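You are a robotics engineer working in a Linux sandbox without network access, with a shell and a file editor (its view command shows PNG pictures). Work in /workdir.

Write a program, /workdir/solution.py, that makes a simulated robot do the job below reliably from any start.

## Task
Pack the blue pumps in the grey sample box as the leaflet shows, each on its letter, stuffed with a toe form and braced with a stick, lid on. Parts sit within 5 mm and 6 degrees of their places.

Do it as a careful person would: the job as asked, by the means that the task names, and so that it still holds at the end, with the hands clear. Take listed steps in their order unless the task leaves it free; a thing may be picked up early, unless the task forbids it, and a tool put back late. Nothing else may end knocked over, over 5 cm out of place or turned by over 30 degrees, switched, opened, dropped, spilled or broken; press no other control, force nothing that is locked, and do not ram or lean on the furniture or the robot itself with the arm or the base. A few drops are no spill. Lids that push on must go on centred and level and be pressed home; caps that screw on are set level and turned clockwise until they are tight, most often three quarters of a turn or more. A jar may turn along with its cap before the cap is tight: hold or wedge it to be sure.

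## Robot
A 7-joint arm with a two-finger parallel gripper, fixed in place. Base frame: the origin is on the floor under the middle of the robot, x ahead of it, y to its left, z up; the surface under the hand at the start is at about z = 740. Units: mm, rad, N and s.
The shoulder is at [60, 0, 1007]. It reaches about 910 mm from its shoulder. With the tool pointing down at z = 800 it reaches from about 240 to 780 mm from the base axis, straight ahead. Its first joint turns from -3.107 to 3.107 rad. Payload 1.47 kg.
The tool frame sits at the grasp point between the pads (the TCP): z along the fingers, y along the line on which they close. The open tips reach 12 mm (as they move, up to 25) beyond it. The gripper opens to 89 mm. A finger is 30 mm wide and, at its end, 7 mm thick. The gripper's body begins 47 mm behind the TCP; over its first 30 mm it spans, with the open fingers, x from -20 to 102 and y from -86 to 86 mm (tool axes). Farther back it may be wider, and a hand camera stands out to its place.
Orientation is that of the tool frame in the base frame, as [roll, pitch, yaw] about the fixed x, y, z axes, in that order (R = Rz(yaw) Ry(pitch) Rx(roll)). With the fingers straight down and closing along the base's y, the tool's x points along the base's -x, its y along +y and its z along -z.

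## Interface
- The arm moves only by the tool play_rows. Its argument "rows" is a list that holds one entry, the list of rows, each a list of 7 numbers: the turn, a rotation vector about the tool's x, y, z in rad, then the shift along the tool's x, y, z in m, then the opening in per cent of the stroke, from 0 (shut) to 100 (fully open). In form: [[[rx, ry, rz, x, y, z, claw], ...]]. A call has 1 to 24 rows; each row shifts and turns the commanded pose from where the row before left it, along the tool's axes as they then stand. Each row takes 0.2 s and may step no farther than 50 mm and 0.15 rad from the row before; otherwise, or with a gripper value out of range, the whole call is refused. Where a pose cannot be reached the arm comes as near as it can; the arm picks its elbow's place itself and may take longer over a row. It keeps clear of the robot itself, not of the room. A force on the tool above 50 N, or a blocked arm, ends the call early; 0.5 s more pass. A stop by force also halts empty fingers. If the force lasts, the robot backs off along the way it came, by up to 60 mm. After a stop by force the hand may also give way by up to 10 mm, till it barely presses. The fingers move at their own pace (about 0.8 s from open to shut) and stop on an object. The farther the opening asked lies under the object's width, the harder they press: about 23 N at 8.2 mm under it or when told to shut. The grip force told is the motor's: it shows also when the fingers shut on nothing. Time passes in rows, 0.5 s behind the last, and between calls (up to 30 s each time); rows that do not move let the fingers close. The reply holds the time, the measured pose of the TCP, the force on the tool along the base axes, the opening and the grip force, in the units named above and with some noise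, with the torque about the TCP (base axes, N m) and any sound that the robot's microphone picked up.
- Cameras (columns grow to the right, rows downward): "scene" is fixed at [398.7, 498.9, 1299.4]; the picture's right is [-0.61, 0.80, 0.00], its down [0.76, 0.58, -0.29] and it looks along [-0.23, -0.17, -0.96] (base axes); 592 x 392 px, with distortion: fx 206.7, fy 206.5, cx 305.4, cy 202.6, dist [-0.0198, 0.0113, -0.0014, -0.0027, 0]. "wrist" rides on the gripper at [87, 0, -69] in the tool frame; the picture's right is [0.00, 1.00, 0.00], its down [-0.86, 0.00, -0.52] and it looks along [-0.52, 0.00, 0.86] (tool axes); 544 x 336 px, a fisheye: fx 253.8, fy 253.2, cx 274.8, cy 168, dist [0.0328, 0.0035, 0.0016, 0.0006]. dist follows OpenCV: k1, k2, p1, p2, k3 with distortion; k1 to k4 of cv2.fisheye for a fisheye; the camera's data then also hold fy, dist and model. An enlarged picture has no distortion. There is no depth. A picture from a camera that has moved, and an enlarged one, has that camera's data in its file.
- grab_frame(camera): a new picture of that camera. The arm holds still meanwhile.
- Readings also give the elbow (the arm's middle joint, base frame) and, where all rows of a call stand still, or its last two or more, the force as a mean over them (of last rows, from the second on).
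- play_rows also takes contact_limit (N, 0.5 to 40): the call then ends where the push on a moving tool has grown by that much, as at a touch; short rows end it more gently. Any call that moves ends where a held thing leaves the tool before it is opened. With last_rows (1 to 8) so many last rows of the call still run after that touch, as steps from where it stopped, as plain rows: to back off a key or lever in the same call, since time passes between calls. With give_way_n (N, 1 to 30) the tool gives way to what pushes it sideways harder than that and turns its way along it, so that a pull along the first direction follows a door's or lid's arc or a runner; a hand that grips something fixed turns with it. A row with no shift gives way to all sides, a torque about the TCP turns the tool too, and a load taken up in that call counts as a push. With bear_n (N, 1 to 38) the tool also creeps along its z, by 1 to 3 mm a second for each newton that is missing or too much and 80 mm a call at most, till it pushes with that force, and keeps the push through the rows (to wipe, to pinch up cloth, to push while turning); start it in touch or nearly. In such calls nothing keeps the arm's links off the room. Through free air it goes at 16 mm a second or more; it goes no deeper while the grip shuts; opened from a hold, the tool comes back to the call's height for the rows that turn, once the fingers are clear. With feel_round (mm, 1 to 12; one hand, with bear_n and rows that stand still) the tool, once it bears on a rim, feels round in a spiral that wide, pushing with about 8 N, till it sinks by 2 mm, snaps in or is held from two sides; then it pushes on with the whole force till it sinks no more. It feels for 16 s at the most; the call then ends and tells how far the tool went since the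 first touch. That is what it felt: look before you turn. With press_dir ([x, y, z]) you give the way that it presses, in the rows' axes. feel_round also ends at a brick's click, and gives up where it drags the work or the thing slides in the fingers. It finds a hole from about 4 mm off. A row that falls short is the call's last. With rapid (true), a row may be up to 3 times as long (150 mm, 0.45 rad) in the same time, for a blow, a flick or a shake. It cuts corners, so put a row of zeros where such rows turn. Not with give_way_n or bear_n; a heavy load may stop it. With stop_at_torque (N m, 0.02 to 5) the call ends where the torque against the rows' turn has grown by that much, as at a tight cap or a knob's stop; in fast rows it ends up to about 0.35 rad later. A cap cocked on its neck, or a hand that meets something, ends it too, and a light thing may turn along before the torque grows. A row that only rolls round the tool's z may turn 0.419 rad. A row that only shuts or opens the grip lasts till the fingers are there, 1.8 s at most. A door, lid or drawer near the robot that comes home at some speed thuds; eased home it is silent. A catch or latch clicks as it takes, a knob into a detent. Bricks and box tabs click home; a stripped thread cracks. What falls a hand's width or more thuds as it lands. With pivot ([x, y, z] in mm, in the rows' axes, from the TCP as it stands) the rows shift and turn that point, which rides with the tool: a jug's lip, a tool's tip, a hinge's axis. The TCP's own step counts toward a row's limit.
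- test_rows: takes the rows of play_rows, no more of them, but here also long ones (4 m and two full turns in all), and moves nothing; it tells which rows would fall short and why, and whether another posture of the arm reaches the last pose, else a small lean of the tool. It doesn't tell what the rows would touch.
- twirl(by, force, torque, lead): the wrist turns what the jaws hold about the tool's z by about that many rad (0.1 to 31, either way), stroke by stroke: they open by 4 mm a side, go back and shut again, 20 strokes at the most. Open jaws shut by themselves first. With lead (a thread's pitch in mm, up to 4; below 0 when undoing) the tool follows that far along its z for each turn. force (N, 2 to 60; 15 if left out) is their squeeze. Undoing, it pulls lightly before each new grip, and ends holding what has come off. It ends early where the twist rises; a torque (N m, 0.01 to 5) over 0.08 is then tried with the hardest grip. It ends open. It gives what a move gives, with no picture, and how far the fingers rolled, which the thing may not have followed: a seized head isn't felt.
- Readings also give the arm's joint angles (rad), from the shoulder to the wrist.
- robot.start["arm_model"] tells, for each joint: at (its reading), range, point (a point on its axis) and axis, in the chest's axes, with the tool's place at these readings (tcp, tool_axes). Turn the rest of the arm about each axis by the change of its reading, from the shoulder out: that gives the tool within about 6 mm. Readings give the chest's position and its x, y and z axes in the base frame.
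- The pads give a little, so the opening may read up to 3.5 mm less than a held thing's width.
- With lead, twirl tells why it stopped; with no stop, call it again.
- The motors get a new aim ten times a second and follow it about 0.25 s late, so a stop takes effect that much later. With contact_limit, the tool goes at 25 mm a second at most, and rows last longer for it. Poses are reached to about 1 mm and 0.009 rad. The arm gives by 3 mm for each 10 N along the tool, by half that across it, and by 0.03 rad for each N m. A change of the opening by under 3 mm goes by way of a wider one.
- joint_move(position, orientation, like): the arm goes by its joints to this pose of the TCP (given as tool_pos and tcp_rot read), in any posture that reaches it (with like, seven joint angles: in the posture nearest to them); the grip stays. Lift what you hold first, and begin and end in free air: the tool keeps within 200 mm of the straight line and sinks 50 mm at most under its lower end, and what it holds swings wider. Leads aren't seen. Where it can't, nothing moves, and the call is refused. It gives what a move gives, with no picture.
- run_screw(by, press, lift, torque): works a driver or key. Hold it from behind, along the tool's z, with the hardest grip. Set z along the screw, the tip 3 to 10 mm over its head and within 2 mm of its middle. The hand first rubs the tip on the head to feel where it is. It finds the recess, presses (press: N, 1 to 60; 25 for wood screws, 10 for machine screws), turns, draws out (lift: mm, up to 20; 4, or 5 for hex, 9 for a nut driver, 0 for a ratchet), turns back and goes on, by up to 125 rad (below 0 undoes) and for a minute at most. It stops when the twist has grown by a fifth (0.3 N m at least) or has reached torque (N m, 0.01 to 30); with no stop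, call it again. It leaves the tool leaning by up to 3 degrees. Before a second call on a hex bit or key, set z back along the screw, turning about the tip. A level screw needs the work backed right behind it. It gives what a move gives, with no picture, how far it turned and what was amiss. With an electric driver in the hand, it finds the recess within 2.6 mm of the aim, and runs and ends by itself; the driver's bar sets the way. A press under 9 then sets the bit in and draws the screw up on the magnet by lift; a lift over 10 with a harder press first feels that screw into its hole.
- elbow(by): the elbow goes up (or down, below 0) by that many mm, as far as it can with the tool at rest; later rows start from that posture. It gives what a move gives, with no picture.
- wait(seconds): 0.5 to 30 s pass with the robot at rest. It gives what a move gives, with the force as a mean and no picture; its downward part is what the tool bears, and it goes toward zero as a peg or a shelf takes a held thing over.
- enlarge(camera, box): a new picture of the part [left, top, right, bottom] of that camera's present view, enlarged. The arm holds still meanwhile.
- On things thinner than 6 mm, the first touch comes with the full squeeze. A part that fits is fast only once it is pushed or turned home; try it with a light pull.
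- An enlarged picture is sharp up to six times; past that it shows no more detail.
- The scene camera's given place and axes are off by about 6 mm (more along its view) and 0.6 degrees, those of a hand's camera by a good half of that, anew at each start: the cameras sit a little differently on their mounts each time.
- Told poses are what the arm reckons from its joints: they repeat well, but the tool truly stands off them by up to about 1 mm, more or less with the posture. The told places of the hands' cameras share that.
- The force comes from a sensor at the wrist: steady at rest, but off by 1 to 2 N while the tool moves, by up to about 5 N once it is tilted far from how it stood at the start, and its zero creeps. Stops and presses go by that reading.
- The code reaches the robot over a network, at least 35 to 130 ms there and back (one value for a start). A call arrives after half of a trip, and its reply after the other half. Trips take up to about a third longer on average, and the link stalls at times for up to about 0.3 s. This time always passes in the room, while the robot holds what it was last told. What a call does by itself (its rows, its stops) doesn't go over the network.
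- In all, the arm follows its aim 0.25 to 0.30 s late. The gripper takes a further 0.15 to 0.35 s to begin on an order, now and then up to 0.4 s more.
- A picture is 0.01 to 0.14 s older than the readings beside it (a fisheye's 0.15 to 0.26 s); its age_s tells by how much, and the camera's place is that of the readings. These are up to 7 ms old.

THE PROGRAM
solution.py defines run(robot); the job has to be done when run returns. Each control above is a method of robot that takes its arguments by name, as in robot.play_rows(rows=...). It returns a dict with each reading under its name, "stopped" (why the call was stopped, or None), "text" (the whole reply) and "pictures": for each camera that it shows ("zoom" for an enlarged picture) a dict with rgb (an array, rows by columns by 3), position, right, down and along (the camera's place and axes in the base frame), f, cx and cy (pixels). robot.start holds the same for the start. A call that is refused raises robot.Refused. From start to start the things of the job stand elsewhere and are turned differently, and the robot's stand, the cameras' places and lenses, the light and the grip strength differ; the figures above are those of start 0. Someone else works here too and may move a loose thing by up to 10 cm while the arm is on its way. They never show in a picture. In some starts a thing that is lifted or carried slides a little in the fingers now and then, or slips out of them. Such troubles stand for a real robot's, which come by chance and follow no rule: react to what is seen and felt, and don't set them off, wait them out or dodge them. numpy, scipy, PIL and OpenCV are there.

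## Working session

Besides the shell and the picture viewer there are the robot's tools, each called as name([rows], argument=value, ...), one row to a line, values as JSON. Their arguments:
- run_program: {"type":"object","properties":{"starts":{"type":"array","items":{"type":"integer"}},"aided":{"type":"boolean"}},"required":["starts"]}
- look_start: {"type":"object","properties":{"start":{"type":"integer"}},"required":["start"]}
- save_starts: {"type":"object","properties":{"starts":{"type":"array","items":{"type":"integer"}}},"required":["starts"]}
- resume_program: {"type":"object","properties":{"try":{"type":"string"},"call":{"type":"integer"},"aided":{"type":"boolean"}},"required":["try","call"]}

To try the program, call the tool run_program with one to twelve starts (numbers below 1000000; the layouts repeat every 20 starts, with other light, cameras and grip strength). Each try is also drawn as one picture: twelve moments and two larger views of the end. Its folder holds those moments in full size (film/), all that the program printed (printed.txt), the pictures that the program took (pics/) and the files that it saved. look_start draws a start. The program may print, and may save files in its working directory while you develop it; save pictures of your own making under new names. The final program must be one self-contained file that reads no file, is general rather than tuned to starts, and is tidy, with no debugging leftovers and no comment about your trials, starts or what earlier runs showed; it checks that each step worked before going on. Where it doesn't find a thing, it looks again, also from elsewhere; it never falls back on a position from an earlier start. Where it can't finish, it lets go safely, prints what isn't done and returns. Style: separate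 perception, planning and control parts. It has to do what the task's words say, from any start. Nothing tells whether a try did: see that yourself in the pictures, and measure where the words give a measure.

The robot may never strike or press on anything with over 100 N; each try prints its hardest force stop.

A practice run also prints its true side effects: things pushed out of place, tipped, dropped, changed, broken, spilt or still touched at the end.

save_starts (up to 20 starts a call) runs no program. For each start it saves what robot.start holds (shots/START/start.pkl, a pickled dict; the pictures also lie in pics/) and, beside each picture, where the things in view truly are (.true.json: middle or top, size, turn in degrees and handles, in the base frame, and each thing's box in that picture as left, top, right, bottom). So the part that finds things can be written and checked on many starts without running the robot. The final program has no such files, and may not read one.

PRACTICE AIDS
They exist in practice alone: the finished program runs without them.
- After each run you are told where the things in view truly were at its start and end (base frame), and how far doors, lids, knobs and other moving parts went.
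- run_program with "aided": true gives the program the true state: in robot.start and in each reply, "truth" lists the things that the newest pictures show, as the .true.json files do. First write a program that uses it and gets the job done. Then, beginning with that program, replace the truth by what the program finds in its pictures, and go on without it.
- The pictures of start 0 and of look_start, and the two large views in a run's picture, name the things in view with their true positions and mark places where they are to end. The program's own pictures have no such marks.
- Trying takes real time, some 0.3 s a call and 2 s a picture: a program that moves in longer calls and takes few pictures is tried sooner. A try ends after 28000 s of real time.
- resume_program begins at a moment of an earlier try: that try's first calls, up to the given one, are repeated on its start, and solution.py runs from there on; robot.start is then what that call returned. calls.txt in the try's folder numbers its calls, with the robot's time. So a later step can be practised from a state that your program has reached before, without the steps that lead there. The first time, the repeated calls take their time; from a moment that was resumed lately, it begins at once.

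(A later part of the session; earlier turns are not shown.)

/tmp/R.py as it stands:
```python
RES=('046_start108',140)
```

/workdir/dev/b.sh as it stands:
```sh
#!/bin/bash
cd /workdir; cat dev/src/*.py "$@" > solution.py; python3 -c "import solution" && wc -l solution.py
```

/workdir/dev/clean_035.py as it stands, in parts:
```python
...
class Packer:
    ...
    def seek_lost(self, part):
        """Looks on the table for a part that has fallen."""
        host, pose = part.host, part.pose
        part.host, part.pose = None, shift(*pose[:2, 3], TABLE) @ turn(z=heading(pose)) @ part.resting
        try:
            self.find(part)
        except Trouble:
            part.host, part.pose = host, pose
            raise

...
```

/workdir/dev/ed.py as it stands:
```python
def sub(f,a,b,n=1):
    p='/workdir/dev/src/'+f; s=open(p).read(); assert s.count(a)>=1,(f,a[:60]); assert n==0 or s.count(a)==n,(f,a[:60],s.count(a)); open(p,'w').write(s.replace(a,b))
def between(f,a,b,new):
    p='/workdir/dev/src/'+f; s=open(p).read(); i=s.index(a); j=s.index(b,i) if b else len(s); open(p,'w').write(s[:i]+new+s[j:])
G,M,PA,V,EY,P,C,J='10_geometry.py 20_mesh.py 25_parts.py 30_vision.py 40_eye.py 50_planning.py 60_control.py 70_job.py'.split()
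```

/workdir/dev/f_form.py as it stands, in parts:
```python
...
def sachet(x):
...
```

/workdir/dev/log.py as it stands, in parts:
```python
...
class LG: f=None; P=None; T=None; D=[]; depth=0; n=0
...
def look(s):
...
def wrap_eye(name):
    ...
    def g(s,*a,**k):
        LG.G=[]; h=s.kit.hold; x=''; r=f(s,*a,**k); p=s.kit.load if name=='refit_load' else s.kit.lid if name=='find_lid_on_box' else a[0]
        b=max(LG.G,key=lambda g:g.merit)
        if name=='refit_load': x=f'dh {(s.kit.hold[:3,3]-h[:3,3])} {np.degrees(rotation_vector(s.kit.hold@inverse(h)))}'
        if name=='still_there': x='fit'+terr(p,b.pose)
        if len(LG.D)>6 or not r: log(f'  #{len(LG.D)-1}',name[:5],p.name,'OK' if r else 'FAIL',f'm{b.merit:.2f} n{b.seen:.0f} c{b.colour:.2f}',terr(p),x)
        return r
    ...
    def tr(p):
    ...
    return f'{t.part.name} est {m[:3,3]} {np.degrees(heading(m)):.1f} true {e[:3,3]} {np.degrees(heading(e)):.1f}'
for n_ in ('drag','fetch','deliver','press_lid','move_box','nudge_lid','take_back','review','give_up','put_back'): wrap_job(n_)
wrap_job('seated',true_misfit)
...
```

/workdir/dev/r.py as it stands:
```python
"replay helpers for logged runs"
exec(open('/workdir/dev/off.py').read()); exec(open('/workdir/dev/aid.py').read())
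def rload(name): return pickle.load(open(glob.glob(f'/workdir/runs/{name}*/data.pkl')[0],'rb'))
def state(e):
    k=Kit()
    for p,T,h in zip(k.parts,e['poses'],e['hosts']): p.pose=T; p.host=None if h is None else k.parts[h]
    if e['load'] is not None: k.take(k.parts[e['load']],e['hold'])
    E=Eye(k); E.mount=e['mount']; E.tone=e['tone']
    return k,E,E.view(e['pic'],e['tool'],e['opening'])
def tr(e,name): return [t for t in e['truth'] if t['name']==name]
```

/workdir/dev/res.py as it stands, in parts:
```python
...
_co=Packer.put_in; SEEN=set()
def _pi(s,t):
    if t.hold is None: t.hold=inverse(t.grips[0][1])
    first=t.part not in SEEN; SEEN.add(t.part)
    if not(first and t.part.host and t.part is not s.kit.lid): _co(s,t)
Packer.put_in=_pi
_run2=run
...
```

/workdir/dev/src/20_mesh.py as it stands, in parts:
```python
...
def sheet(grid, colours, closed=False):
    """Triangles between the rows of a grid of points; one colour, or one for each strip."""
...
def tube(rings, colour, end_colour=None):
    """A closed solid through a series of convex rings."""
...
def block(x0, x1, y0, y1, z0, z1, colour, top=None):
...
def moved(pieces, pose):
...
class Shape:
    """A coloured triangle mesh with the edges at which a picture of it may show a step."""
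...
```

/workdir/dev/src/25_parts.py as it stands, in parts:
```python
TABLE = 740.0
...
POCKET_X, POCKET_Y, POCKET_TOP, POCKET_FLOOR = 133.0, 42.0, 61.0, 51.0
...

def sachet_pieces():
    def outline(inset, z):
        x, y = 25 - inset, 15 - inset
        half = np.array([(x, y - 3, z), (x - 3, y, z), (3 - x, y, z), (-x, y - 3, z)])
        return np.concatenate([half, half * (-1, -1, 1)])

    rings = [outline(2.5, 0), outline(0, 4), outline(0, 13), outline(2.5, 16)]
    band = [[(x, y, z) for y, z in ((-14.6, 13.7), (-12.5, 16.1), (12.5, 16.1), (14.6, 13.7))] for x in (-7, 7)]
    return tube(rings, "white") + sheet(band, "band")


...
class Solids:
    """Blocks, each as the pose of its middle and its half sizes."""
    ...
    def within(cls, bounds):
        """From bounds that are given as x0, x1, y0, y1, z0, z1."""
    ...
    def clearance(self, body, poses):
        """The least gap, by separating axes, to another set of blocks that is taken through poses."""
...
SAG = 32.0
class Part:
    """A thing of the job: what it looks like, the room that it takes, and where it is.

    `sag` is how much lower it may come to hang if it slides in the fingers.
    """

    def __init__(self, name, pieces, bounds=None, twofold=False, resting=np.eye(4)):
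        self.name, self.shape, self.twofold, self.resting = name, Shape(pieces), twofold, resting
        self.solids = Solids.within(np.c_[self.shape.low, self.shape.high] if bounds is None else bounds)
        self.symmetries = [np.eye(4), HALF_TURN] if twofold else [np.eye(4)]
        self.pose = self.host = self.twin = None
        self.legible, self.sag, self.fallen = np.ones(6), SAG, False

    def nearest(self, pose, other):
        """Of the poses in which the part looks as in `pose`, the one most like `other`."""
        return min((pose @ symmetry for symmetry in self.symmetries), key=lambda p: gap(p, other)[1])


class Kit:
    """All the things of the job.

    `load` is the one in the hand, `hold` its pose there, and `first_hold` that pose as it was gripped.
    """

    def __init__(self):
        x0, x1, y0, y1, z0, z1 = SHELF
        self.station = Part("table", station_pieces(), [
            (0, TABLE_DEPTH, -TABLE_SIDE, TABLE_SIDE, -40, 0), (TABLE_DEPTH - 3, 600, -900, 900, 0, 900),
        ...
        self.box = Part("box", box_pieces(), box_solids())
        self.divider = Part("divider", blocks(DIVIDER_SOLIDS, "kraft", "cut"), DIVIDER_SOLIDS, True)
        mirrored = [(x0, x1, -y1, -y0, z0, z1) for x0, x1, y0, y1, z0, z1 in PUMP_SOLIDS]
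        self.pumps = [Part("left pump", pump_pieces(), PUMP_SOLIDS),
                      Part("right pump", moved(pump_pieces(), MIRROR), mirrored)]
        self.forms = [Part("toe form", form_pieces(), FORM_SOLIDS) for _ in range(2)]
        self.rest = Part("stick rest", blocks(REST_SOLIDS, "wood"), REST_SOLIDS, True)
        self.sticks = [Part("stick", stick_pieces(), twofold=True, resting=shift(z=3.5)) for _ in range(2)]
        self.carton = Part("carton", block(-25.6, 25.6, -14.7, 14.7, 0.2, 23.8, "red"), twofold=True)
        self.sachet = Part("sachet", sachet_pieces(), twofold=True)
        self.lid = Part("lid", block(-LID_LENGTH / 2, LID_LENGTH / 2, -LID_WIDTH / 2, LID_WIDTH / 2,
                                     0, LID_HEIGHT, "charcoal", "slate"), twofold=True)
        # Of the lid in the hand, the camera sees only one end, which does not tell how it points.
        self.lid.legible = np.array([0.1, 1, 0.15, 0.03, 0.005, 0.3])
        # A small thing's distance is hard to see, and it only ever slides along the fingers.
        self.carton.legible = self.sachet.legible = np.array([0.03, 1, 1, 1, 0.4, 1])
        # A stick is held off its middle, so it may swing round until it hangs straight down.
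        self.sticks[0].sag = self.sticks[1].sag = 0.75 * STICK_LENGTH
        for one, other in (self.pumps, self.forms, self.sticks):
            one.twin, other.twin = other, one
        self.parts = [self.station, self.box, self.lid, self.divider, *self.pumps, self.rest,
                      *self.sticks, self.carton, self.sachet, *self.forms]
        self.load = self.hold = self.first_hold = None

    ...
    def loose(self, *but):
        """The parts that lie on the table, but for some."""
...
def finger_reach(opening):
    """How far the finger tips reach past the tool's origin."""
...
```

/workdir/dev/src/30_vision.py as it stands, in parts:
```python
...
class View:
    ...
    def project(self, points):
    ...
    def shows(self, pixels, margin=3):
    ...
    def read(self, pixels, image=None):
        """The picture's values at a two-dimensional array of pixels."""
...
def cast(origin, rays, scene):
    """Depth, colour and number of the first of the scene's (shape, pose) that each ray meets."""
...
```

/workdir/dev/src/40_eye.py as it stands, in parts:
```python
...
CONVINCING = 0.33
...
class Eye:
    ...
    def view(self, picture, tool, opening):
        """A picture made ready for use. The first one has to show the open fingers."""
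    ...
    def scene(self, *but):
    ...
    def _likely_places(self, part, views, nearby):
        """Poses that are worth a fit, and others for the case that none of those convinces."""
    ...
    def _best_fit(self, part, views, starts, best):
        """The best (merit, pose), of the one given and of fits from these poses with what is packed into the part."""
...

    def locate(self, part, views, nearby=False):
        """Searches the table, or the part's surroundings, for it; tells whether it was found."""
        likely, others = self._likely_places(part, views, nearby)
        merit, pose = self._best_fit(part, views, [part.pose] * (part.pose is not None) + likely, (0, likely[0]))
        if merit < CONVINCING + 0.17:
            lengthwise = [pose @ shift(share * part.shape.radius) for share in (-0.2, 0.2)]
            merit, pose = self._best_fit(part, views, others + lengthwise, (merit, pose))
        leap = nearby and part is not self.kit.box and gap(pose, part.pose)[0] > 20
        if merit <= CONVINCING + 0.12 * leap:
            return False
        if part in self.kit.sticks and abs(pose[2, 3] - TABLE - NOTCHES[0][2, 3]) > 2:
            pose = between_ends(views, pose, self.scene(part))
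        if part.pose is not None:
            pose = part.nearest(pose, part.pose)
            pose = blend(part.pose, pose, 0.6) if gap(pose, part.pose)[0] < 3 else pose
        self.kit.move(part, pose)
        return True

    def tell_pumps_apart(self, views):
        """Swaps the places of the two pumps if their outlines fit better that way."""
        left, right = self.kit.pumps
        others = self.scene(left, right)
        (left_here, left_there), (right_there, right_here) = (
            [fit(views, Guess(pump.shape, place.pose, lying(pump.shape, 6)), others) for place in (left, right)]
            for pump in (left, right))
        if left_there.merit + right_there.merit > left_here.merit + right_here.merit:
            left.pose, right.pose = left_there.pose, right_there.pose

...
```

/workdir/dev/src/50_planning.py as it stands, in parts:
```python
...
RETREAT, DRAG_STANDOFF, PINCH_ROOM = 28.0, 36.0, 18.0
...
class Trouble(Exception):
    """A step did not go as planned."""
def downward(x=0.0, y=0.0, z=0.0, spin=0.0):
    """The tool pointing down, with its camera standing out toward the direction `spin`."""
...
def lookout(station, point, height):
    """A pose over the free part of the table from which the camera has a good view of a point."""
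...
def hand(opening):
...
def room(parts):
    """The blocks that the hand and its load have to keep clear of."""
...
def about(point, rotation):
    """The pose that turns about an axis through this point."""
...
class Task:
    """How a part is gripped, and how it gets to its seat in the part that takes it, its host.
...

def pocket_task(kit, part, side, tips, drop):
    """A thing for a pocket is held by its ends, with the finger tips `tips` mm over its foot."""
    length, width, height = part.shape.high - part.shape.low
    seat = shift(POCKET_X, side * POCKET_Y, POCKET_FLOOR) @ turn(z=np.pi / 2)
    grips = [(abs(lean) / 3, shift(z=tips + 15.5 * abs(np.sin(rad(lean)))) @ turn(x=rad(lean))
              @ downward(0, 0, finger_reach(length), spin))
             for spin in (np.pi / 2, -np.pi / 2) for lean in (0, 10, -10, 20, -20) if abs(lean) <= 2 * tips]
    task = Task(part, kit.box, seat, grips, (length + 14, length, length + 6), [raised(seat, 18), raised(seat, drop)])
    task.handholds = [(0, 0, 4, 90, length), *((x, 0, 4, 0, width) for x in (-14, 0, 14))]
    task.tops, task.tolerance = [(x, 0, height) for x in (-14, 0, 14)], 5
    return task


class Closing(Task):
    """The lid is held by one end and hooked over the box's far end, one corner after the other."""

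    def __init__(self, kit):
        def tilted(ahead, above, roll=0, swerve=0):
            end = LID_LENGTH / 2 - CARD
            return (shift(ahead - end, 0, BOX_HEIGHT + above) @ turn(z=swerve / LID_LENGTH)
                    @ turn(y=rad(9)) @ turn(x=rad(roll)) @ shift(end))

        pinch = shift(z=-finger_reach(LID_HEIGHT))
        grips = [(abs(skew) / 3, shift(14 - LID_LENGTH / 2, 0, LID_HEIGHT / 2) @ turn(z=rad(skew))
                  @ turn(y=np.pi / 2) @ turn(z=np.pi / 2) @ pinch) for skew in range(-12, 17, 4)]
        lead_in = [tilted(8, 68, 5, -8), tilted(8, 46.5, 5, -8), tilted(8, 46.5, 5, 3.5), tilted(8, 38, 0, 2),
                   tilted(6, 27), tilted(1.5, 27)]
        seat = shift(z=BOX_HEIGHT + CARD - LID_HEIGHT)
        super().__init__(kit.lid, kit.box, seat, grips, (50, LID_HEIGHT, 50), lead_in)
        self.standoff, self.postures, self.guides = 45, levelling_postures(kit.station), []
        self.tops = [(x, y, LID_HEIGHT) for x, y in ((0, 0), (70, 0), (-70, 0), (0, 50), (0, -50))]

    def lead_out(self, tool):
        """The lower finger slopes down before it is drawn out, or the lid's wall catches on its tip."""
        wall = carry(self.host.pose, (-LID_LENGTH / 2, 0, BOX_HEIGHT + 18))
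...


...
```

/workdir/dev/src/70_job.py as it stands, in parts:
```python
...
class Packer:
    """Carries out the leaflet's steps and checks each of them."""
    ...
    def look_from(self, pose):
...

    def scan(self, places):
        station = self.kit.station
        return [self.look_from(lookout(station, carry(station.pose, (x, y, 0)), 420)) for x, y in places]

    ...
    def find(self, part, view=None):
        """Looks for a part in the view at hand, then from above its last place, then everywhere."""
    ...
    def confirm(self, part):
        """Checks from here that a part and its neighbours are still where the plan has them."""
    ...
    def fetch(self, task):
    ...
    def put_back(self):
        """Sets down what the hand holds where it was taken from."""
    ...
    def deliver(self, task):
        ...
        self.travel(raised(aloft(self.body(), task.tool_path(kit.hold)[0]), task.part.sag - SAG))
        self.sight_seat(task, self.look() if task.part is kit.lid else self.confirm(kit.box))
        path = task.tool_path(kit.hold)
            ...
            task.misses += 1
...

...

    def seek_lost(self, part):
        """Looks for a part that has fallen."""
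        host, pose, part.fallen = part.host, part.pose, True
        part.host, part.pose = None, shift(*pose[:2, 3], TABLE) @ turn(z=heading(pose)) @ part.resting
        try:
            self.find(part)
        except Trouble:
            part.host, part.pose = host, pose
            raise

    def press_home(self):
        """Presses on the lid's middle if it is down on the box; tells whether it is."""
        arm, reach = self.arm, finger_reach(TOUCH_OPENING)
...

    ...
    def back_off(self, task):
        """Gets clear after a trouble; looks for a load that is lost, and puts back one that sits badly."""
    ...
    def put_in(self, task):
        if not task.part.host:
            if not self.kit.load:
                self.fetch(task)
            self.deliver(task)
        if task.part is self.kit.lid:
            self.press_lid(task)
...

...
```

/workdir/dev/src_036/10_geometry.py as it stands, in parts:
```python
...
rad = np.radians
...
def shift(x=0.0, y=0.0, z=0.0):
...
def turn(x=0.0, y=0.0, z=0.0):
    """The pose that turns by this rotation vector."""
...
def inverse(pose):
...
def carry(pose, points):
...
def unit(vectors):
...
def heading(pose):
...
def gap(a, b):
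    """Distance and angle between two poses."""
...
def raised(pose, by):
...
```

View /workdir/dev/v/a.png

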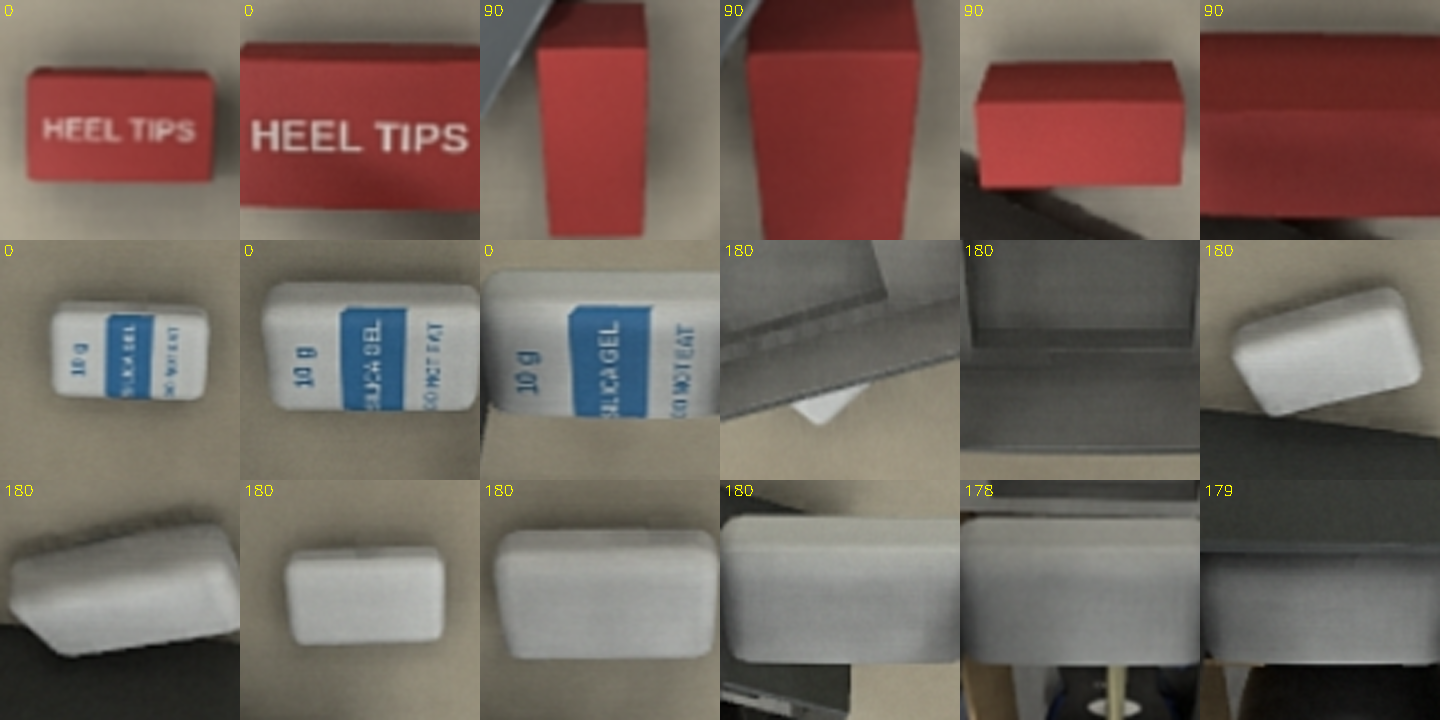

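```bash
cd /workdir && grep -n "^def \|^class " dev/src/20_mesh.py | head -30; sed -n '/^def moved/,/^def /p' dev/src/20_mesh.py | head -12; sed -n '/^class View/,/^class /p' dev/src/30_vision.py | head -85
```

```text
18:def sheet(grid, colours, closed=False):
32:def fan(ring, colour):
38:def rectangle(x0, x1, y0, y1, z):
42:def centred(length, width, z, x=0.0, y=0.0):
46:def tube(rings, colour, end_colour=None):
52:def block(x0, x1, y0, y1, z0, z1, colour, top=None):
56:def moved(pieces, pose):
60:class Shape:
def moved(pieces, pose):
    return [(carry(pose, triangles), colour) for triangles, colour in pieces]


class Shape:
    """A coloured triangle mesh with the edges at which a picture of it may show a step."""

    def __init__(self, pieces):
        triangles = np.concatenate([piece for piece, _ in pieces])
        colours = np.concatenate([[COLOUR_INDEX[c]] * len(piece) for piece, c in pieces])
        normals = np.cross(triangles[:, 1] - triangles[:, 0], triangles[:, 2] - triangles[:, 0])
        kept = np.linalg.norm(normals, axis=1) > 1e-6
class View:
    """One picture with its camera."""

    def __init__(self, picture, mount=np.zeros(6), tool=np.eye(4), opening=FULL_OPENING, tone=1.0):
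        self.rgb, self.tool = np.asarray(picture["rgb"]), tool
        self.told = shift(*picture["position"])
        axes = np.array([picture["right"], picture["down"], picture["along"]], float).T
        self.told[:3, :3] = Rotation.from_matrix(axes).as_matrix()
        self.focal = np.array([picture["f"], picture.get("fy", picture["f"])], float)
        self.centre = np.array([picture["cx"], picture["cy"]], float) - 0.5
        self.fisheye = picture["dist"] if picture.get("model") == "fisheye" else None
        self.size = np.array(self.rgb.shape[1::-1])
        self.hand = [(Shape(blocks(hand_bounds(opening)[:-3], "hand")), tool)]
        self.remount(mount)
        self.retone(tone)

    def retone(self, tone):
        toned = (self.rgb * tone).astype(np.float32)
        self.cues = cv2.GaussianBlur(toned, (0, 0), 0.7) @ OPPONENT.T
        self.tints = tint(cv2.GaussianBlur(toned, (0, 0), 1.0))

    def remount(self, mount):
        self.pose = self.told @ motion(mount)
        self.origin = self.pose[:3, 3]

    def _bend(self, angle):
        square = angle * angle
        k1, k2, k3, k4 = self.fisheye
        return 1 + square * (k1 + square * (k2 + square * (k3 + square * k4)))

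    def pixels_of(self, local):
        """Pixels of points that are given in the camera's own axes."""
        if self.fisheye is None:
            flat = local[..., :2] / np.maximum(local[..., 2:], 1e-3)
        else:
            radius = np.linalg.norm(local[..., :2], axis=-1, keepdims=True) + 1e-9
            angle = np.arctan2(radius, local[..., 2:])
            flat = local[..., :2] / radius * angle * self._bend(angle)
        return flat * self.focal + self.centre

    def project(self, points):
        return self.pixels_of((np.asarray(points, float) - self.origin) @ self.pose[:3, :3])

    def rays(self, pixels):
        flat = (np.asarray(pixels, float) - self.centre) / self.focal
        if self.fisheye is None:
            local = np.concatenate([flat, np.ones_like(flat[..., :1])], axis=-1)
        else:
            bent = np.linalg.norm(flat, axis=-1, keepdims=True) + 1e-9
            angle = bent
            for _ in range(8):
                angle = bent / self._bend(angle)
            local = np.concatenate([flat / bent * np.sin(angle), np.cos(angle)], axis=-1)
        return unit(local) @ self.pose[:3, :3].T

    def shows(self, pixels, margin=3):
        inside = np.all((pixels > margin) & (pixels < self.size - 1 - margin), axis=-1)
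        if self.fisheye is not None:
            inside &= np.linalg.norm(pixels - self.centre, axis=-1) < 0.49 * self.size[0]
        return inside

    def lattice(self, step):
        """Evenly spaced pixels, in rows and columns."""
        return np.stack(np.meshgrid(*(np.arange(step / 2, n, step) for n in self.size)), axis=-1)

    def read(self, pixels, image=None):
        """The picture's values at a two-dimensional array of pixels."""
        pixels = np.clip(pixels, -1e4, 1e4).astype(np.float32)
        return cv2.remap(self.cues if image is None else image, pixels[..., 0], pixels[..., 1],
                         cv2.INTER_LINEAR, borderMode=cv2.BORDER_REPLICATE)


def cast(origin, rays, scene):
    """Depth, colour and number of the first of the scene's (shape, pose) that each ray meets."""
    depth = np.full(len(rays), np.inf)
    colour = np.full(len(rays), COLOUR_INDEX["table"])
    owner = np.full(len(rays), -1)
    for number, (shape, pose) in enumerate(scene):
        eye = (origin - pose[:3, 3]) @ pose[:3, :3]
        local = rays @ pose[:3, :3]
        reach = shape.middle - eye
        near = np.flatnonzero(reach @ reach - np.maximum(local @ reach, 0) ** 2 < shape.radius ** 2)
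        if not len(near):
            continue
        a, b, c = (shape.triangles - eye).transpose(1, 0, 2)
```

```bash
cd /workdir && sed -n 1,17p dev/src/20_mesh.py; sed -n '/^def tint/,/^class /p' dev/src/30_vision.py | head -14; sed -n '/^class Guess/,/^def fit/p' dev/src/30_vision.py | head -50; sed -n '/^def hand_bounds/,/^$/p' dev/src/25_parts.py
```

```text
# ======================================================================================
# Models of the parts and of the hand
# ======================================================================================

COLOURS = {
    "table": (202, 187, 151), "charcoal": (76, 75, 67), "slate": (121, 123, 115), "rim": (121, 123, 115),
    "lining": (157, 154, 138), "floor": (192, 188, 168), "print": (178, 184, 191),
    "kraft": (117, 93, 58), "cut": (205, 160, 100), "blue": (50, 68, 120),
    "black": (62, 60, 56), "white": (245, 243, 226), "pulp": (255, 244, 213), "shade": (140, 135, 117),
    "cane": (218, 198, 139), "wood": (176, 143, 95), "red": (190, 60, 50),
    "band": (120, 180, 222), "hand": (49, 47, 41), "ground": (90, 91, 81),
    "steel": (138, 153, 158), "green": (131, 154, 121), "paper": (218, 209, 183),
}
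COLOUR_INDEX = {name: index for index, name in enumerate(COLOURS)}
PALETTE = np.array(list(COLOURS.values()), np.float32)


def tint(rgb):
    """Logarithms of the brightness and of two colour ratios; shade changes only the first."""
    logs = np.log(np.asarray(rgb, np.float32) + 15)
    return logs @ np.array([[1 / 3, 1, -0.5], [1 / 3, -1, -0.5], [1 / 3, 0, 1]], np.float32)


TINTS = tint(PALETTE)
TINT_SPREADS = np.hypot((0.25, 0.022, 0.034), 0.3 * (TINTS - tint(COLOURS["floor"])) * (0.6, 1, 1))


def likeness(tints, colours):
    """From 0 to 1, how well tints agree with colours of the palette."""
    misfit = np.sum(((tints - TINTS[colours]) / TINT_SPREADS[colours]) ** 2, axis=-1)
    return (1 / (1 + (misfit / 4) ** 2)).astype(np.float32)
class Guess:
    """A shape at a supposed pose, which a fit may move about `pivot` by roughly `spread`.

    The pose of a shape that rides with the tool is given in the tool's frame.  The colours of such
    a shape do not count, as it is in the hand's shade, nor do those of one that is said to be shaded.
    """

    def __init__(self, shape, pose, spread, pivot=None, rides=False, shaded=False):
        self.shape, self.start, self.spread = shape, pose, np.array(spread, float)
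        self.rides, self.shaded = rides, rides or shaded
        self.pivot = shift(*pose[:3, 3]) if pivot is None else pivot
        self.step = np.zeros(6)
        self.seen = self.support = self.colour = 0.0

    def moved_by(self, step):
        return self.pivot @ motion(step * self.spread) @ inverse(self.pivot) @ self.start

    @property
    def pose(self):
        return self.moved_by(self.step)

    @property
    def merit(self):
        """The share of the outline that lies on edges, less if little shows or its colours are wrong."""
        return self.support * self.seen / (self.seen + 8) * (1 if self.shaded else min(1, self.colour / 0.25))

    def placed(self, view, nudge=0.0):
        pose = self.moved_by(self.step + nudge)
        return view.tool @ pose if self.rides else pose

    def slopes(self, outline):
        """Pixels that each point of an outline slides for a unit step."""
        return np.stack([outline.slide(self.placed(outline.view, 0.01 * k)) for k in np.eye(6)], 1) / 0.01


def outlines(views, guesses, others, reach):
    """(guess's number, outline) for each guess in each view that shows some of it."""
    found = []
    for view in views:
        placed = [(guess.shape, guess.placed(view)) for guess in guesses]
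        for k, guess in enumerate(guesses):
            around = placed[:k] + placed[k + 1:] + list(others) + view.hand
            if guess.shape is FINGERTIPS:
                around = []
            outline = Outline(view, *placed[k], around, reach)
            if len(outline.points) > 5:
                found.append((k, outline))
    return found


def hand_bounds(opening):
    """Blocks that hold the fingers, the gripper and last its camera, in the tool's frame."""
    tip, inner = finger_reach(opening), opening / 2
    finger = [(-15.5, 15.5, inner, inner + 7, tip - 39, tip)]
    for half, thickness, low, high in ((7.5, 14, 11, 41), (12, 19, 41, 46), (14, 26, 46, 52),
                                       (16, 33, 52, 59), (19, 44, 59, 64), (19, 52, 64, tip + 77)):
        finger.append((-half, half, inner, min(inner + thickness, 86), tip - high, tip - low))
    mirrored = [(x0, x1, -y1, -y0, z0, z1) for x0, x1, y0, y1, z0, z1 in finger]
    return finger + mirrored + [(-20, 40, -52, 52, -77, -47), (-40, 40, -60, 60, -150, -77),
                                (-48, 48, -48, 48, -300, -150), (40, 104, -22, 22, -110, -52)]
```

```bash
cd /workdir && cp -r dev/src /tmp/src_055 && cat > /tmp/e.py <<'E'
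exec(open('dev/ed.py').read())
sub(PA,'''def sachet_pieces():
    def outline''','''def sachet_pieces():
    """The sachet's body, and the band on its top."""
    def outline''')
sub(PA,'''    return tube(rings, "white") + sheet(band, "band")''','''    return tube(rings, "white"), sheet(band, "band")''')
sub(PA,'''    `sag` is how much lower it may come to hang if it slides in the fingers.
    """
''','''    `sag` is how much lower it may come to hang if it slides in the fingers.  `stances` are the
    (shape, solids) that it may have as it lies now.
    """
''')
sub(PA,'''        self.legible, self.sag, self.fallen = np.ones(6), SAG, False

''','''        self.legible, self.sag, self.fallen = np.ones(6), SAG, False
        self.stances = [(self.shape, self.solids)]

    def fall(self, pose):
        """Supposes that it has dropped on the table from this pose."""
        self.host, self.fallen = None, True
        self.pose = shift(*pose[:2, 3], TABLE) @ turn(z=heading(pose)) @ self.resting

''')
sub(PA,'''class Kit:
''','''class Block(Part):
    """A small thing with print on its top, which may come to lie on any face when it falls."""

    def __init__(self, name, body, marks=()):
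        super().__init__(name, [*body, *marks], twofold=True)
        # Its distance is hard to see, and it only ever slides along the fingers.
        self.legible = np.array([0.03, 1, 1, 1, 0.4, 1])
        self.upright, self.tipped = self.stances[0], []
        size = self.shape.high - self.shape.low
        for rotation in np.eye(4), turn(x=np.pi / 2), turn(x=np.pi / 2) @ turn(z=np.pi / 2):
            height = np.abs(rotation[2, :3]) @ size
            shape = Shape(moved(body, shift(z=height / 2) @ rotation @ shift(*-self.shape.middle)))
            self.tipped.append((shape, Solids.within(np.c_[shape.low, shape.high])))

    def fall(self, pose):
        super().fall(pose)
        self.stances = self.tipped

    def lies_flat(self):
        return self.shape is self.tipped[0][0]

    def keep(self, stance):
        """Takes this stance for certain."""
        self.shape, self.solids = stance
        self.stances = [stance]


class Kit:
''')
sub(PA,'''Part("carton", block(-25.6, 25.6, -14.7, 14.7, 0.2, 23.8, "red"), twofold=True)''','''Block("carton", block(-25.6, 25.6, -14.7, 14.7, 0.2, 23.8, "red"))''')
sub(PA,'''Part("sachet", sachet_pieces(), twofold=True)''','''Block("sachet", *sachet_pieces())''')
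sub(PA,'''        # A small thing's distance is hard to see, and it only ever slides along the fingers.
        self.carton.legible = self.sachet.legible = np.array([0.03, 1, 1, 1, 0.4, 1])
''','')
between(EY,'''    def locate(self''','''        leap = nearby''','''    def _search(self, part, views, nearby):
        likely, others = self._likely_places(part, views, nearby)
        merit, pose = self._best_fit(part, views, [part.pose] * (part.pose is not None) + likely, (0, likely[0]))
        if merit < CONVINCING + 0.17:
            lengthwise = [pose @ shift(share * part.shape.radius) for share in (-0.2, 0.2)]
            merit, pose = self._best_fit(part, views, others + lengthwise, (merit, pose))
        return merit, pose

    def locate(self, part, views, nearby=False):
        """Searches the table, or the part's surroundings, for it; tells whether it was found."""
        finds = []
        for stance in part.stances:
            part.shape, part.solids = stance
            finds.append((*self._search(part, views, nearby), stance))
        merit, pose, (part.shape, part.solids) = max(finds, key=lambda find: find[0])
''')
sub(EY,'''    def tell_pumps_apart(''','''    def shows_print(self, part, views):
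        """Whether the colour varies across the middle of a block's top."""
        x, y = np.meshgrid(np.linspace(-0.7, 0.7, 29), np.linspace(-0.35, 0.35, 9))
        points = carry(part.pose, np.dstack([x, y, np.ones_like(x)]) * part.shape.high)
        redness = [view.read(view.project(points), view.tints)[..., 1] for view in views]
        return all(np.ptp(np.percentile(values, (8, 92))) > 0.15 for values in redness)

    def tell_pumps_apart(''')
sub(P,'''def pocket_task(kit, part, side, tips, drop):''','''def block_task(part, host, seat, grips, drop):
    """A block is held by its ends, and let go `drop` mm over its seat."""
    length, width, height = part.shape.high - part.shape.low
    task = Task(part, host, seat, grips, (length + 14, length, length + 6), [raised(seat, 18), raised(seat, drop)])
    task.handholds = [(0, 0, 4, 90, length), *((x * length, 0, 4, 0, width) for x in (-0.28, 0, 0.28))]
    task.tops, task.tolerance = [(x * length, 0, height) for x in (-0.28, 0, 0.28)], 5
    return task


def pocket_task(kit, part, side, tips, drop):''')
between(P,'''    """A thing for a pocket is held''','''class Closing''','''    """A thing for a pocket is held with the finger tips `tips` mm over its foot."""
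    seat = shift(POCKET_X, side * POCKET_Y, POCKET_FLOOR) @ turn(z=np.pi / 2)
    grips = [(abs(lean) / 3, shift(z=tips + 15.5 * abs(np.sin(rad(lean)))) @ turn(x=rad(lean))
              @ downward(0, 0, finger_reach(2 * part.shape.high[0]), spin))
             for spin in (np.pi / 2, -np.pi / 2) for lean in (0, 10, -10, 20, -20) if abs(lean) <= 2 * tips]
    return block_task(part, kit.box, seat, grips, drop)


def rolling_task(kit, part, onward):
    """A block is set down on a free spot, leaning so far over an edge that it tips on to its next face.

    It rolls about its own x if it has to go `onward`, and otherwise either way.
    """
    length, width, height = part.shape.high - part.shape.low
    grip = shift(z=10.5) @ turn(x=rad(-24)) @ downward(0, 0, finger_reach(length), np.pi / 2)
    tipping = about((0, -width / 2, 0), turn(x=np.arctan2(width, height) + rad(20)))
    around, body = room(kit.loose(part)), hand(length + 14)

    def cost(spot):
        tools = [kit.station.pose @ spot @ pose @ shift(z=z) for pose in (grip, tipping @ grip) for z in (0, -RETREAT)]
        return max(map(strain, tools)) + max(0, 60 - around.clearance(body, tools)) + gap(tools[0], part.pose)[0] / 50

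    spots = [shift(x, y) @ turn(z=rad(angle)) for x in (100, 160, 220) for y in range(-360, 361, 90)
             for angle in range(0, 360, 45)]
    task = block_task(part, kit.station, min(spots, key=cost) @ tipping, [(0, grip)], 1)
    task.turns, task.guides = task.turns[:1 if onward else 2], []
    return task


''')
sub(J,'''self.look() if task.part is kit.lid else self.confirm(kit.box))''','''self.confirm(kit.box) if task.guides else self.look())''')
sub(J,'''    def scan(self, places):
        station = self.kit.station
        return [self.look_from(lookout(station, carry(station.pose, (x, y, 0)), 420)) for x, y in places]''','''    def scan(self, places, height=420):
        station = self.kit.station
        return [self.look_from(lookout(station, carry(station.pose, (x, y, 0)), height)) for x, y in places]''')
sub(J,'''        host, pose, part.fallen = part.host, part.pose, True
        part.host, part.pose = None, shift(*pose[:2, 3], TABLE) @ turn(z=heading(pose)) @ part.resting
''','''        host, pose = part.host, part.pose
        part.fall(pose)
''')
sub(J,'''    def press_home(self):''','''    def roll_over(self, task):
        try:
            self.fetch(task)
            self.deliver(task)
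        except Trouble as trouble:
            print(f"Once more: {trouble}.")
            self.back_off(task)
        if self.kit.load:
            self.put_back()
        self.seek_lost(task.part)

    def set_upright(self, block):
        """Rolls a block that has fallen from face to face until its print is on top."""
        for rolls in range(8):
            x, y, _ = carry(inverse(self.kit.station.pose), block.pose[:3, 3])
            views = self.scan([(x, y - 45), (x, y + 45)], 300)
            if not self.eye.locate(block, views, nearby=True):
                self.find(block)
            elif block.lies_flat() and self.eye.shows_print(block, views):
                return block.keep(block.upright)
            else:
                block.keep((block.shape, block.solids))
                self.roll_over(rolling_task(self.kit, block, rolls > 0))
        raise Trouble(f"the {block.name} does not lie right side up")

    def press_home(self):''')
sub(J,'''        if not task.part.host:
            if not self.kit.load:
''','''        if not task.part.host:
            if len(task.part.stances) > 1:
                self.set_upright(task.part)
            if not self.kit.load:
''')
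E
python3 /tmp/e.py && dev/b.sh dev/log.py && export OMP_NUM_THREADS=1 OPENBLAS_NUM_THREADS=1 && cat > /tmp/a.py <<'E'
exec(open('/workdir/dev/r.py').read())
import time
def spread(E,part,v):
    x, y = np.meshgrid(np.linspace(-0.7, 0.7, 29), np.linspace(-0.35, 0.35, 9))
    points = carry(part.pose, np.dstack([x, y, np.ones_like(x)]) * part.shape.high)
    return np.ptp(np.percentile(v.read(v.project(points), v.tints)[..., 1],(8,92)))
R={}
for d in sorted(glob.glob('runs/05[45]_*'))+glob.glob('runs/053_start161'):
    D=rload(d[5:])
    for i,e in enumerate(D):
        if i<40 or e['load'] is not None: continue
        for idx,n in ((9,'heel tip carton'),(10,'drying sachet')):
            t=tr(e,n)
            if not t or e['hosts'][idx] is not None or np.linalg.norm(e['poses'][idx][:2,3]-t[0]['centre'][:2])>6: continue
            dist=np.linalg.norm(np.array(e['pic']['position'])-t[0]['centre'])
            if not 170<dist<430: continue
            k,E,v=state(e); p=k.parts[idx]; px=v.project(np.array([t[0]['centre']],float))
            if not v.shows(px,25)[0] or px[0,1]>190: continue
            if cast(v.origin,unit(np.array([t[0]['centre']])-v.origin),E.scene(p))[0][0]<dist: continue
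            R.setdefault((n,t[0]['tilt']),[]).append((dist,spread(E,p,v)))
for k,v in R.items():
    v=np.array(v); print(k,len(v))
    for lo,hi in ((170,260),(260,340),(340,430)):
        w=v[(v[:,0]>lo)&(v[:,0]<=hi),1]
        if len(w): print('  ',lo,hi,len(w),[round(float(x),2) for x in np.percentile(w,(0,10,50,100))])
E
python3 /tmp/a.py
```

```text
2413 solution.py
('drying sachet', 0) 57
   170 260 53 [0.35, 0.4, 0.48, 0.61]
   260 340 3 [0.4, 0.4, 0.4, 0.54]
   340 430 1 [0.38, 0.38, 0.38, 0.38]
('heel tip carton', 0) 75
   170 260 50 [0.42, 0.46, 0.56, 0.64]
   340 430 25 [0.36, 0.38, 0.42, 0.47]
('heel tip carton', 90) 3
   170 260 2 [0.02, 0.02, 0.02, 0.02]
   340 430 1 [0.02, 0.02, 0.02, 0.02]
('drying sachet', 180) 2
   170 260 2 [0.01, 0.01, 0.01, 0.01]
```

```bash
cd /workdir && cat > /tmp/e.py <<'E'
exec(open('dev/ed.py').read())
between(J,'''    def seek_lost(self''','''    def roll_over''','''    def seek_lost(self, part):
        """Looks for a part that has fallen. One that is nowhere else may be on its seat after all."""
        before = dict(vars(part))
        part.fall()
        try:
            self.find(part)
        except Trouble:
            if before["host"]:
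                vars(part).update(before)
            raise

''')
sub(PA,'''    def fall(self, pose):
        """Supposes that it has dropped on the table from this pose."""
        self.host, self.fallen = None, True
        self.pose = shift(*pose[:2, 3], TABLE) @ turn(z=heading(pose)) @ self.resting
''','''    def fall(self):
        """Supposes that it has dropped on the table from where it was."""
        self.host, self.fallen = None, True
        self.pose = shift(*self.pose[:2, 3], TABLE) @ turn(z=heading(self.pose)) @ self.resting
''')
sub(PA,'''    def fall(self, pose):
        super().fall(pose)
''','''    def fall(self):
        super().fall()
''')
E
python3 /tmp/e.py; sed -i "s/for n_ in ('drag',/for n_ in ('roll_over','set_upright','drag',/" dev/log.py; sed -i "s/if len(LG.D)>6 or not r: log(/if name=='locate' and len(p.stances)>1: x=str((p.shape.high-p.shape.low).round())\n        if len(LG.D)>6 or not r: log(/" dev/log.py; echo "RES=('055_start180',256)" > /tmp/R.py; dev/b.sh dev/log.py dev/res.py /tmp/R.py; grep -n "FETCH sachet\|DELIVER sachet\|held thing" runs/053_start161/log.txt | cut -c1-90
```

```text
2434 solution.py
9:[60|28]   STOP row 6: the held thing left the tool; the comman F [0.  0.1 0.1] w 0.0
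10:[60|28] PRINT Once more: stopped in row 6: the held thing left the tool; the commanded 
32:[131|66]   STOP row 11: the held thing left the tool; the comma F [ 0.   0.5 -0.1] w 0.
33:[131|66] PRINT Once more: stopped in row 11: the held thing left the tool; the commande
146:[557|260] FETCH sachet
152:[582|271] DELIVER sachet
155:[589|274]   STOP row 23: the held thing left the tool; the comma F [-0.8  1.2  0. ] w 
156:[589|274] PRINT Once more: stopped in row 23: the held thing left the tool; the comman
166:[630|299] FETCH sachet
176:[686|324] DELIVER sachet
241:[844|403]   STOP row 3: the held thing left the tool; the comman F [ 0.1  0.5 -0.5] w 
242:[844|403] PRINT Once more: stopped in row 3: the held thing left the tool; the command
```

resume_program(try="055_start180", call=256, aided=true)

```text
start 180: the program ran to its end; ended at 843 s after 139 calls; force stops 0; side effects: none; picture: runs/056_start180/film.png
truly, at the start (base frame, mm): sample box middle [365.0, 390.0, 787.0], turned -45.0 degrees; sample box lid middle [126.0, 577.0, 756.0], turned 44.0 degrees; box divider middle [252.0, 272.0, 775.0], turned -44.0 degrees; left blue pump middle [553.0, 119.0, 781.0], turned -136.0 degrees; pulp toe form middle [548.0, 238.0, 755.0], turned -130.0 degrees; shoe stick middle [721.0, 229.0, 759.0], turned -96.0 degrees; right blue pump middle [487.0, 27.0, 781.0], turned -131.0 degrees; pulp toe form middle [630.0, 157.0, 755.0], turned -135.0 degrees; shoe stick middle [726.0, 271.0, 759.0], turned -96.0 degrees; drying sachet middle [700.0, 94.0, 748.0], turned -37.0 degrees; heel tip carton middle [300.0, 748.0, 752.0], turned -111.0 degrees
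truly, at the end (base frame, mm): sample box middle [365.0, 391.0, 787.0], turned -45.0 degrees; sample box lid middle [363.0, 392.0, 820.0], turned -45.0 degrees; leaflet middle [510.0, 510.0, 963.0], turned -45.0 degrees; stick rest middle [724.0, 250.0, 750.0], turned -6.0 degrees
truly, parts that move: pink shoebox right inner wall turns from 90 (shut) to 0 (open) degrees: 0 at the start, 0 to 0 on the way, 0 at the end; pink shoebox right wall top turns from 90 (shut) to 0 (open) degrees: 0 at the start, 0 to 0 on the way, 0 at the end
```

```bash
cd /workdir && d=$(ls -d runs/* | tail -1); echo $d; cut -c1-150 $d/log.txt | grep -v "  q " | sed '/REVIEW/q' | head -70
```

```text
runs/056_start180
[562|257]   #7 track left pump FAIL m0.00 n0 c0.00 (-0.2,-0.5,-0.3,0.2|t0/0) 
[562|257] SEATED left pump est [-0.2  0.6  0.2] 0.4 true [0.4 0.5 0.5] 0.0
[568|259]   SLIDE carton [-69.9   4.5 115.1] at [310. 313.  15.] tilt 90
[568|259]   STOP row 16: the held thing left the tool; the comma F [ 0.2 -0.2 -0.8] w 10.1
[568|259] PRINT Once more: stopped in row 16: the held thing left the tool; the commanded pose is now the 
[570|261]   #8 track left pump OK m0.43 n31 c0.43 (1.3,-0.9,-0.1,1.8|t0/0) 
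[570|261] SEATED left pump est [1.2 0.2 0.4] 2.0 true [0.4 0.5 0.5] 0.0
[570|262]   #9 track right pump FAIL m0.00 n0 c0.00 (-0.6,-0.1,-0.5,0.4|t0/0) 
[570|262] SEATED right pump est [-0.9 -0.3  0. ] 0.6 true [-0.4  0.4  0.5] 0.0
[583|269]   #11 locat box OK m0.47 n263 c0.59 (0.1,-0.9,0.0,-0.4|t0/0) 
[583|269]   #11 track box OK m0.49 n371 c0.58 (-0.1,-0.2,0.0,-0.2|t0/0) 
[588|272]   #12 find_ right pump OK m0.51 n753 c0.56 (-0.6,0.6,-0.1,0.2|t0/0) 
[588|272] FETCH carton
[597|276]   #13 locat carton OK m0.61 n43 c0.81 (-0.6,4.0,-3.0,-7.5|t0/90) 
[597|276] PRINT Once more: the carton is not where it was.
[597|276] FETCH carton
[597|276] DRAG carton
[608|280]   #14 locat carton OK m0.54 n53 c0.80 (-0.7,3.7,-3.0,-7.7|t0/90) 
[611|282]   #15 still carton OK m0.52 n69 c0.84 (-0.7,3.7,-3.0,-7.7|t0/90) fit(-0.7,3.1,-3.0,-7.9|t0/90)
[614|284]   STOP row 3: the force on the tool changed by as much F [ 0.3 -0.1 -0.3] w 0.0
[618|285]   MOVED heel tip carton [ 4. 15.  0.] tilt 90
[625|290]   #16 locat carton OK m0.45 n43 c0.52 (3.9,-2.8,-3.0,61.2|t0/90) 
[631|294]   #17 locat carton OK m0.44 n76 c0.76 (-3.8,1.0,-3.0,62.5|t0/90) 
[636|296]   #18 still carton OK m0.45 n107 c0.81 (-3.8,1.0,-3.0,62.5|t0/90) fit(-2.0,-0.7,-3.0,61.9|t0/90)
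[640|298]   shut 51.1
[646|300] DELIVER carton
[646|301]   #19 refit carton OK m0.59 n104 c0.76 (-1.1,-3.8,-4.4,-22.2|t2/90) dh [-0.7  0.3  2.1] [-0.6 -1.6 -0.2]
[659|305]   #20 locat box OK m0.54 n170 c0.67 (-0.2,-0.6,0.0,-0.2|t0/0) 
[659|305]   #20 refit carton OK m0.73 n93 c0.86 (-1.9,-2.5,-4.3,-22.2|t1/91) dh [-0.3 -0.  -0.3] [ 0.1 -0.6 -0. ]
[659|305]   #20 track box OK m0.63 n190 c0.67 (-0.3,-0.5,0.0,-0.3|t0/0) 
[663|307]   #21 refit carton OK m0.70 n93 c0.88 (-0.4,-2.3,-3.1,2.9|t1/92) dh [ 0.2 -0.1 -0.5] [0.1 0.4 0. ]
[663|307]   #21 track box OK m0.57 n181 c0.66 (0.1,-0.3,0.0,-0.2|t0/0) 
[666|308]   STOP row 12: the force on the tool changed by as muc F [-0.3 -0.1 -0.1] w 51.1
[671|312]   #22 track carton OK m0.51 n72 c0.80 (-2.0,0.1,-3.4,6.1|t0/90) 
[671|312] SEATED carton est [-1.5  2.7  0.6] -0.7 true [-0.3  2.2  4. ] -7.0
[671|312] FETCH sachet
[678|315]   MOVED leaflet [ 570. -604.  -90.] tilt 0
[679|317]   #23 locat sachet OK m0.74 n95 c0.73 (-0.5,0.6,0.0,1.0|t0/0) 
[683|319]   #24 still sachet OK m0.76 n128 c0.69 (-0.5,0.6,0.0,1.0|t0/0) fit(-0.8,0.4,0.0,0.5|t0/0)
[688|321]   shut 50.0
[694|323] DELIVER sachet
[694|324]   #25 refit sachet OK m0.77 n115 c0.67 (-0.2,1.3,0.5,0.0|t2/0) dh [ 0.5  0.5 -0.2] [-0.7  1.4 -0. ]
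[700|326]   MOVED leaflet [-570.  604.   90.] tilt 0
[702|328]   #26 locat box OK m0.53 n131 c0.73 (-0.1,-0.7,0.0,-0.2|t0/0) 
[702|328]   #26 refit sachet OK m0.73 n119 c0.79 (-0.8,0.4,1.6,-0.1|t2/2) dh [-0.6 -0.4 -0.3] [ 0.6 -1.7 -0.1]
[702|328]   #26 track box OK m0.61 n178 c0.74 (-0.2,-1.0,0.0,-0.1|t0/0) 
[706|330]   #27 refit sachet OK m0.83 n115 c0.67 (0.3,1.4,1.0,0.2|t2/0) dh [0.6 0.1 0.1] [ 0.   1.7 -0.3]
[706|330]   #27 track box OK m0.63 n139 c0.67 (0.2,-0.2,0.0,-0.1|t0/0) 
[714|335]   #28 track sachet OK m0.83 n86 c0.60 (-0.4,-1.5,-2.6,1.0|t1/0) 
[714|335] SEATED sachet est [-0.3 -2.7 -1.6] 0.2 true [-0.4 -1.4  1. ] -1.0
[714|335] REVIEW 
```

```bash
cd /workdir && python3 - <<'E'
s=open('dev/res.py').read()
s=s.replace("""    first=t.part not in SEEN; SEEN.add(t.part)
    if not(first and t.part.host and t.part is not s.kit.lid): _co(s,t)
""","""    if SEEN or not t.part.host or t.part is s.kit.lid: SEEN.add(1); _co(s,t)
""")
s+='''
_rv=Packer.review
def rv(s,t):
    SEEN.add(1); _rv(s,t)
    if globals().get('STOP_AFTER_REVIEW'): raise SystemError('stop')
Packer.review=rv
'''
open('dev/res.py','w').write(s)
E
printf "RES=('055_start180',256)\nSTOP_AFTER_REVIEW=1\n" > /tmp/R.py; dev/b.sh dev/log.py dev/res.py /tmp/R.py
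```

```text
2440 solution.py
```

resume_program(try="055_start180", call=256, aided=true)

```text
start 180: the program ran to its end; ended at 564 s after 3 calls; force stops 0; side effects: bp tips is still touched; picture: runs/057_start180/film.png
truly, at the start (base frame, mm): sample box middle [365.0, 390.0, 787.0], turned -45.0 degrees; sample box lid middle [126.0, 577.0, 756.0], turned 44.0 degrees; box divider middle [252.0, 272.0, 775.0], turned -44.0 degrees; left blue pump middle [553.0, 119.0, 781.0], turned -136.0 degrees; pulp toe form middle [548.0, 238.0, 755.0], turned -130.0 degrees; shoe stick middle [721.0, 229.0, 759.0], turned -96.0 degrees; right blue pump middle [487.0, 27.0, 781.0], turned -131.0 degrees; pulp toe form middle [630.0, 157.0, 755.0], turned -135.0 degrees; shoe stick middle [726.0, 271.0, 759.0], turned -96.0 degrees; drying sachet middle [700.0, 94.0, 748.0], turned -37.0 degrees; heel tip carton middle [300.0, 748.0, 752.0], turned -111.0 degrees
truly, at the end (base frame, mm): sample box middle [365.0, 390.0, 787.0], turned -45.0 degrees; sample box lid middle [56.0, 555.0, 756.0], turned 44.0 degrees; box divider middle [349.0, 407.0, 777.0], turned 135.0 degrees; left blue pump middle [378.0, 435.0, 783.0], turned -135.0 degrees; right blue pump middle [313.0, 370.0, 783.0], turned 45.0 degrees; shoe stick middle [354.0, 460.0, 780.0], turned 40.0 degrees; drying sachet middle [700.0, 94.0, 748.0], turned -37.0 degrees; heel tip carton middle [266.0, 736.0, 866.0], turned -106.0 degrees; leaflet middle [510.0, 510.0, 963.0], turned -45.0 degrees
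```

```bash
cd /workdir && d=$(ls -d runs/* | tail -1); echo $d; cut -c1-150 $d/log.txt | grep -v "  q " | sed '/FETCH sachet/q' | head -70
```

```text
runs/057_start180
[562|256] DELIVER carton
[562|257]   #7 refit carton OK m0.81 n90 c0.68 (-0.3,0.8,-2.0,-0.1|t0/0) dh [0.2 0.2 2.5] [ 0.1  0.3 -0.2]
[562|257] PRINT Once more: the carton does not sit well in the fingers.
[564|258] PUT_BACK 
[564|258] CRASH Traceback (most recent call last):
  File "solution.py", line 2401, in run
    try: _run(robot)
         ~~~~^^^^^^^
  File "solution.py", line 2295, in run
    packer.pack()
    ~~~~~~~~~~~^^
  File "solution.py", line 2282, in pack
    self.insist(self.put_in, task)
    ~~~~~~~~~~~^^^^^^^^^^^^^^^^^^^
  File "solution.py", line 2249, in insist
    self.back_off(task)
    ~~~~~~~~~~~~~^^^^^^
  File "solution.py", line 2243, in back_off
    self.put_back()
    ~~~~~~~~~~~~~^^
  File "solution.py", line 2380, in g
    try: return f(s,*a,**k)
                ~^^^^^^^^^^
  File "solution.py", line 2073, in put_back
    kit, arm, way = self.kit, self.arm, self.ways_back[self.kit.load]
                                        ~~~~~~~~~~~~~~^^^^^^^^^^^^^^^
KeyError: <<run_path>.Block object at 0x7fa9f2f79e50>

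[564|258] END cpu 0
```

```bash
cd /workdir && sed -i "s/    if t.hold is None: t.hold=inverse(t.grips\[0\]\[1\])/    if t.hold is None: t.hold=s.kit.hold if s.kit.load is t.part else inverse(t.grips[0][1])/" dev/res.py && dev/b.sh dev/log.py dev/res.py /tmp/R.py
```

```text
2440 solution.py
```

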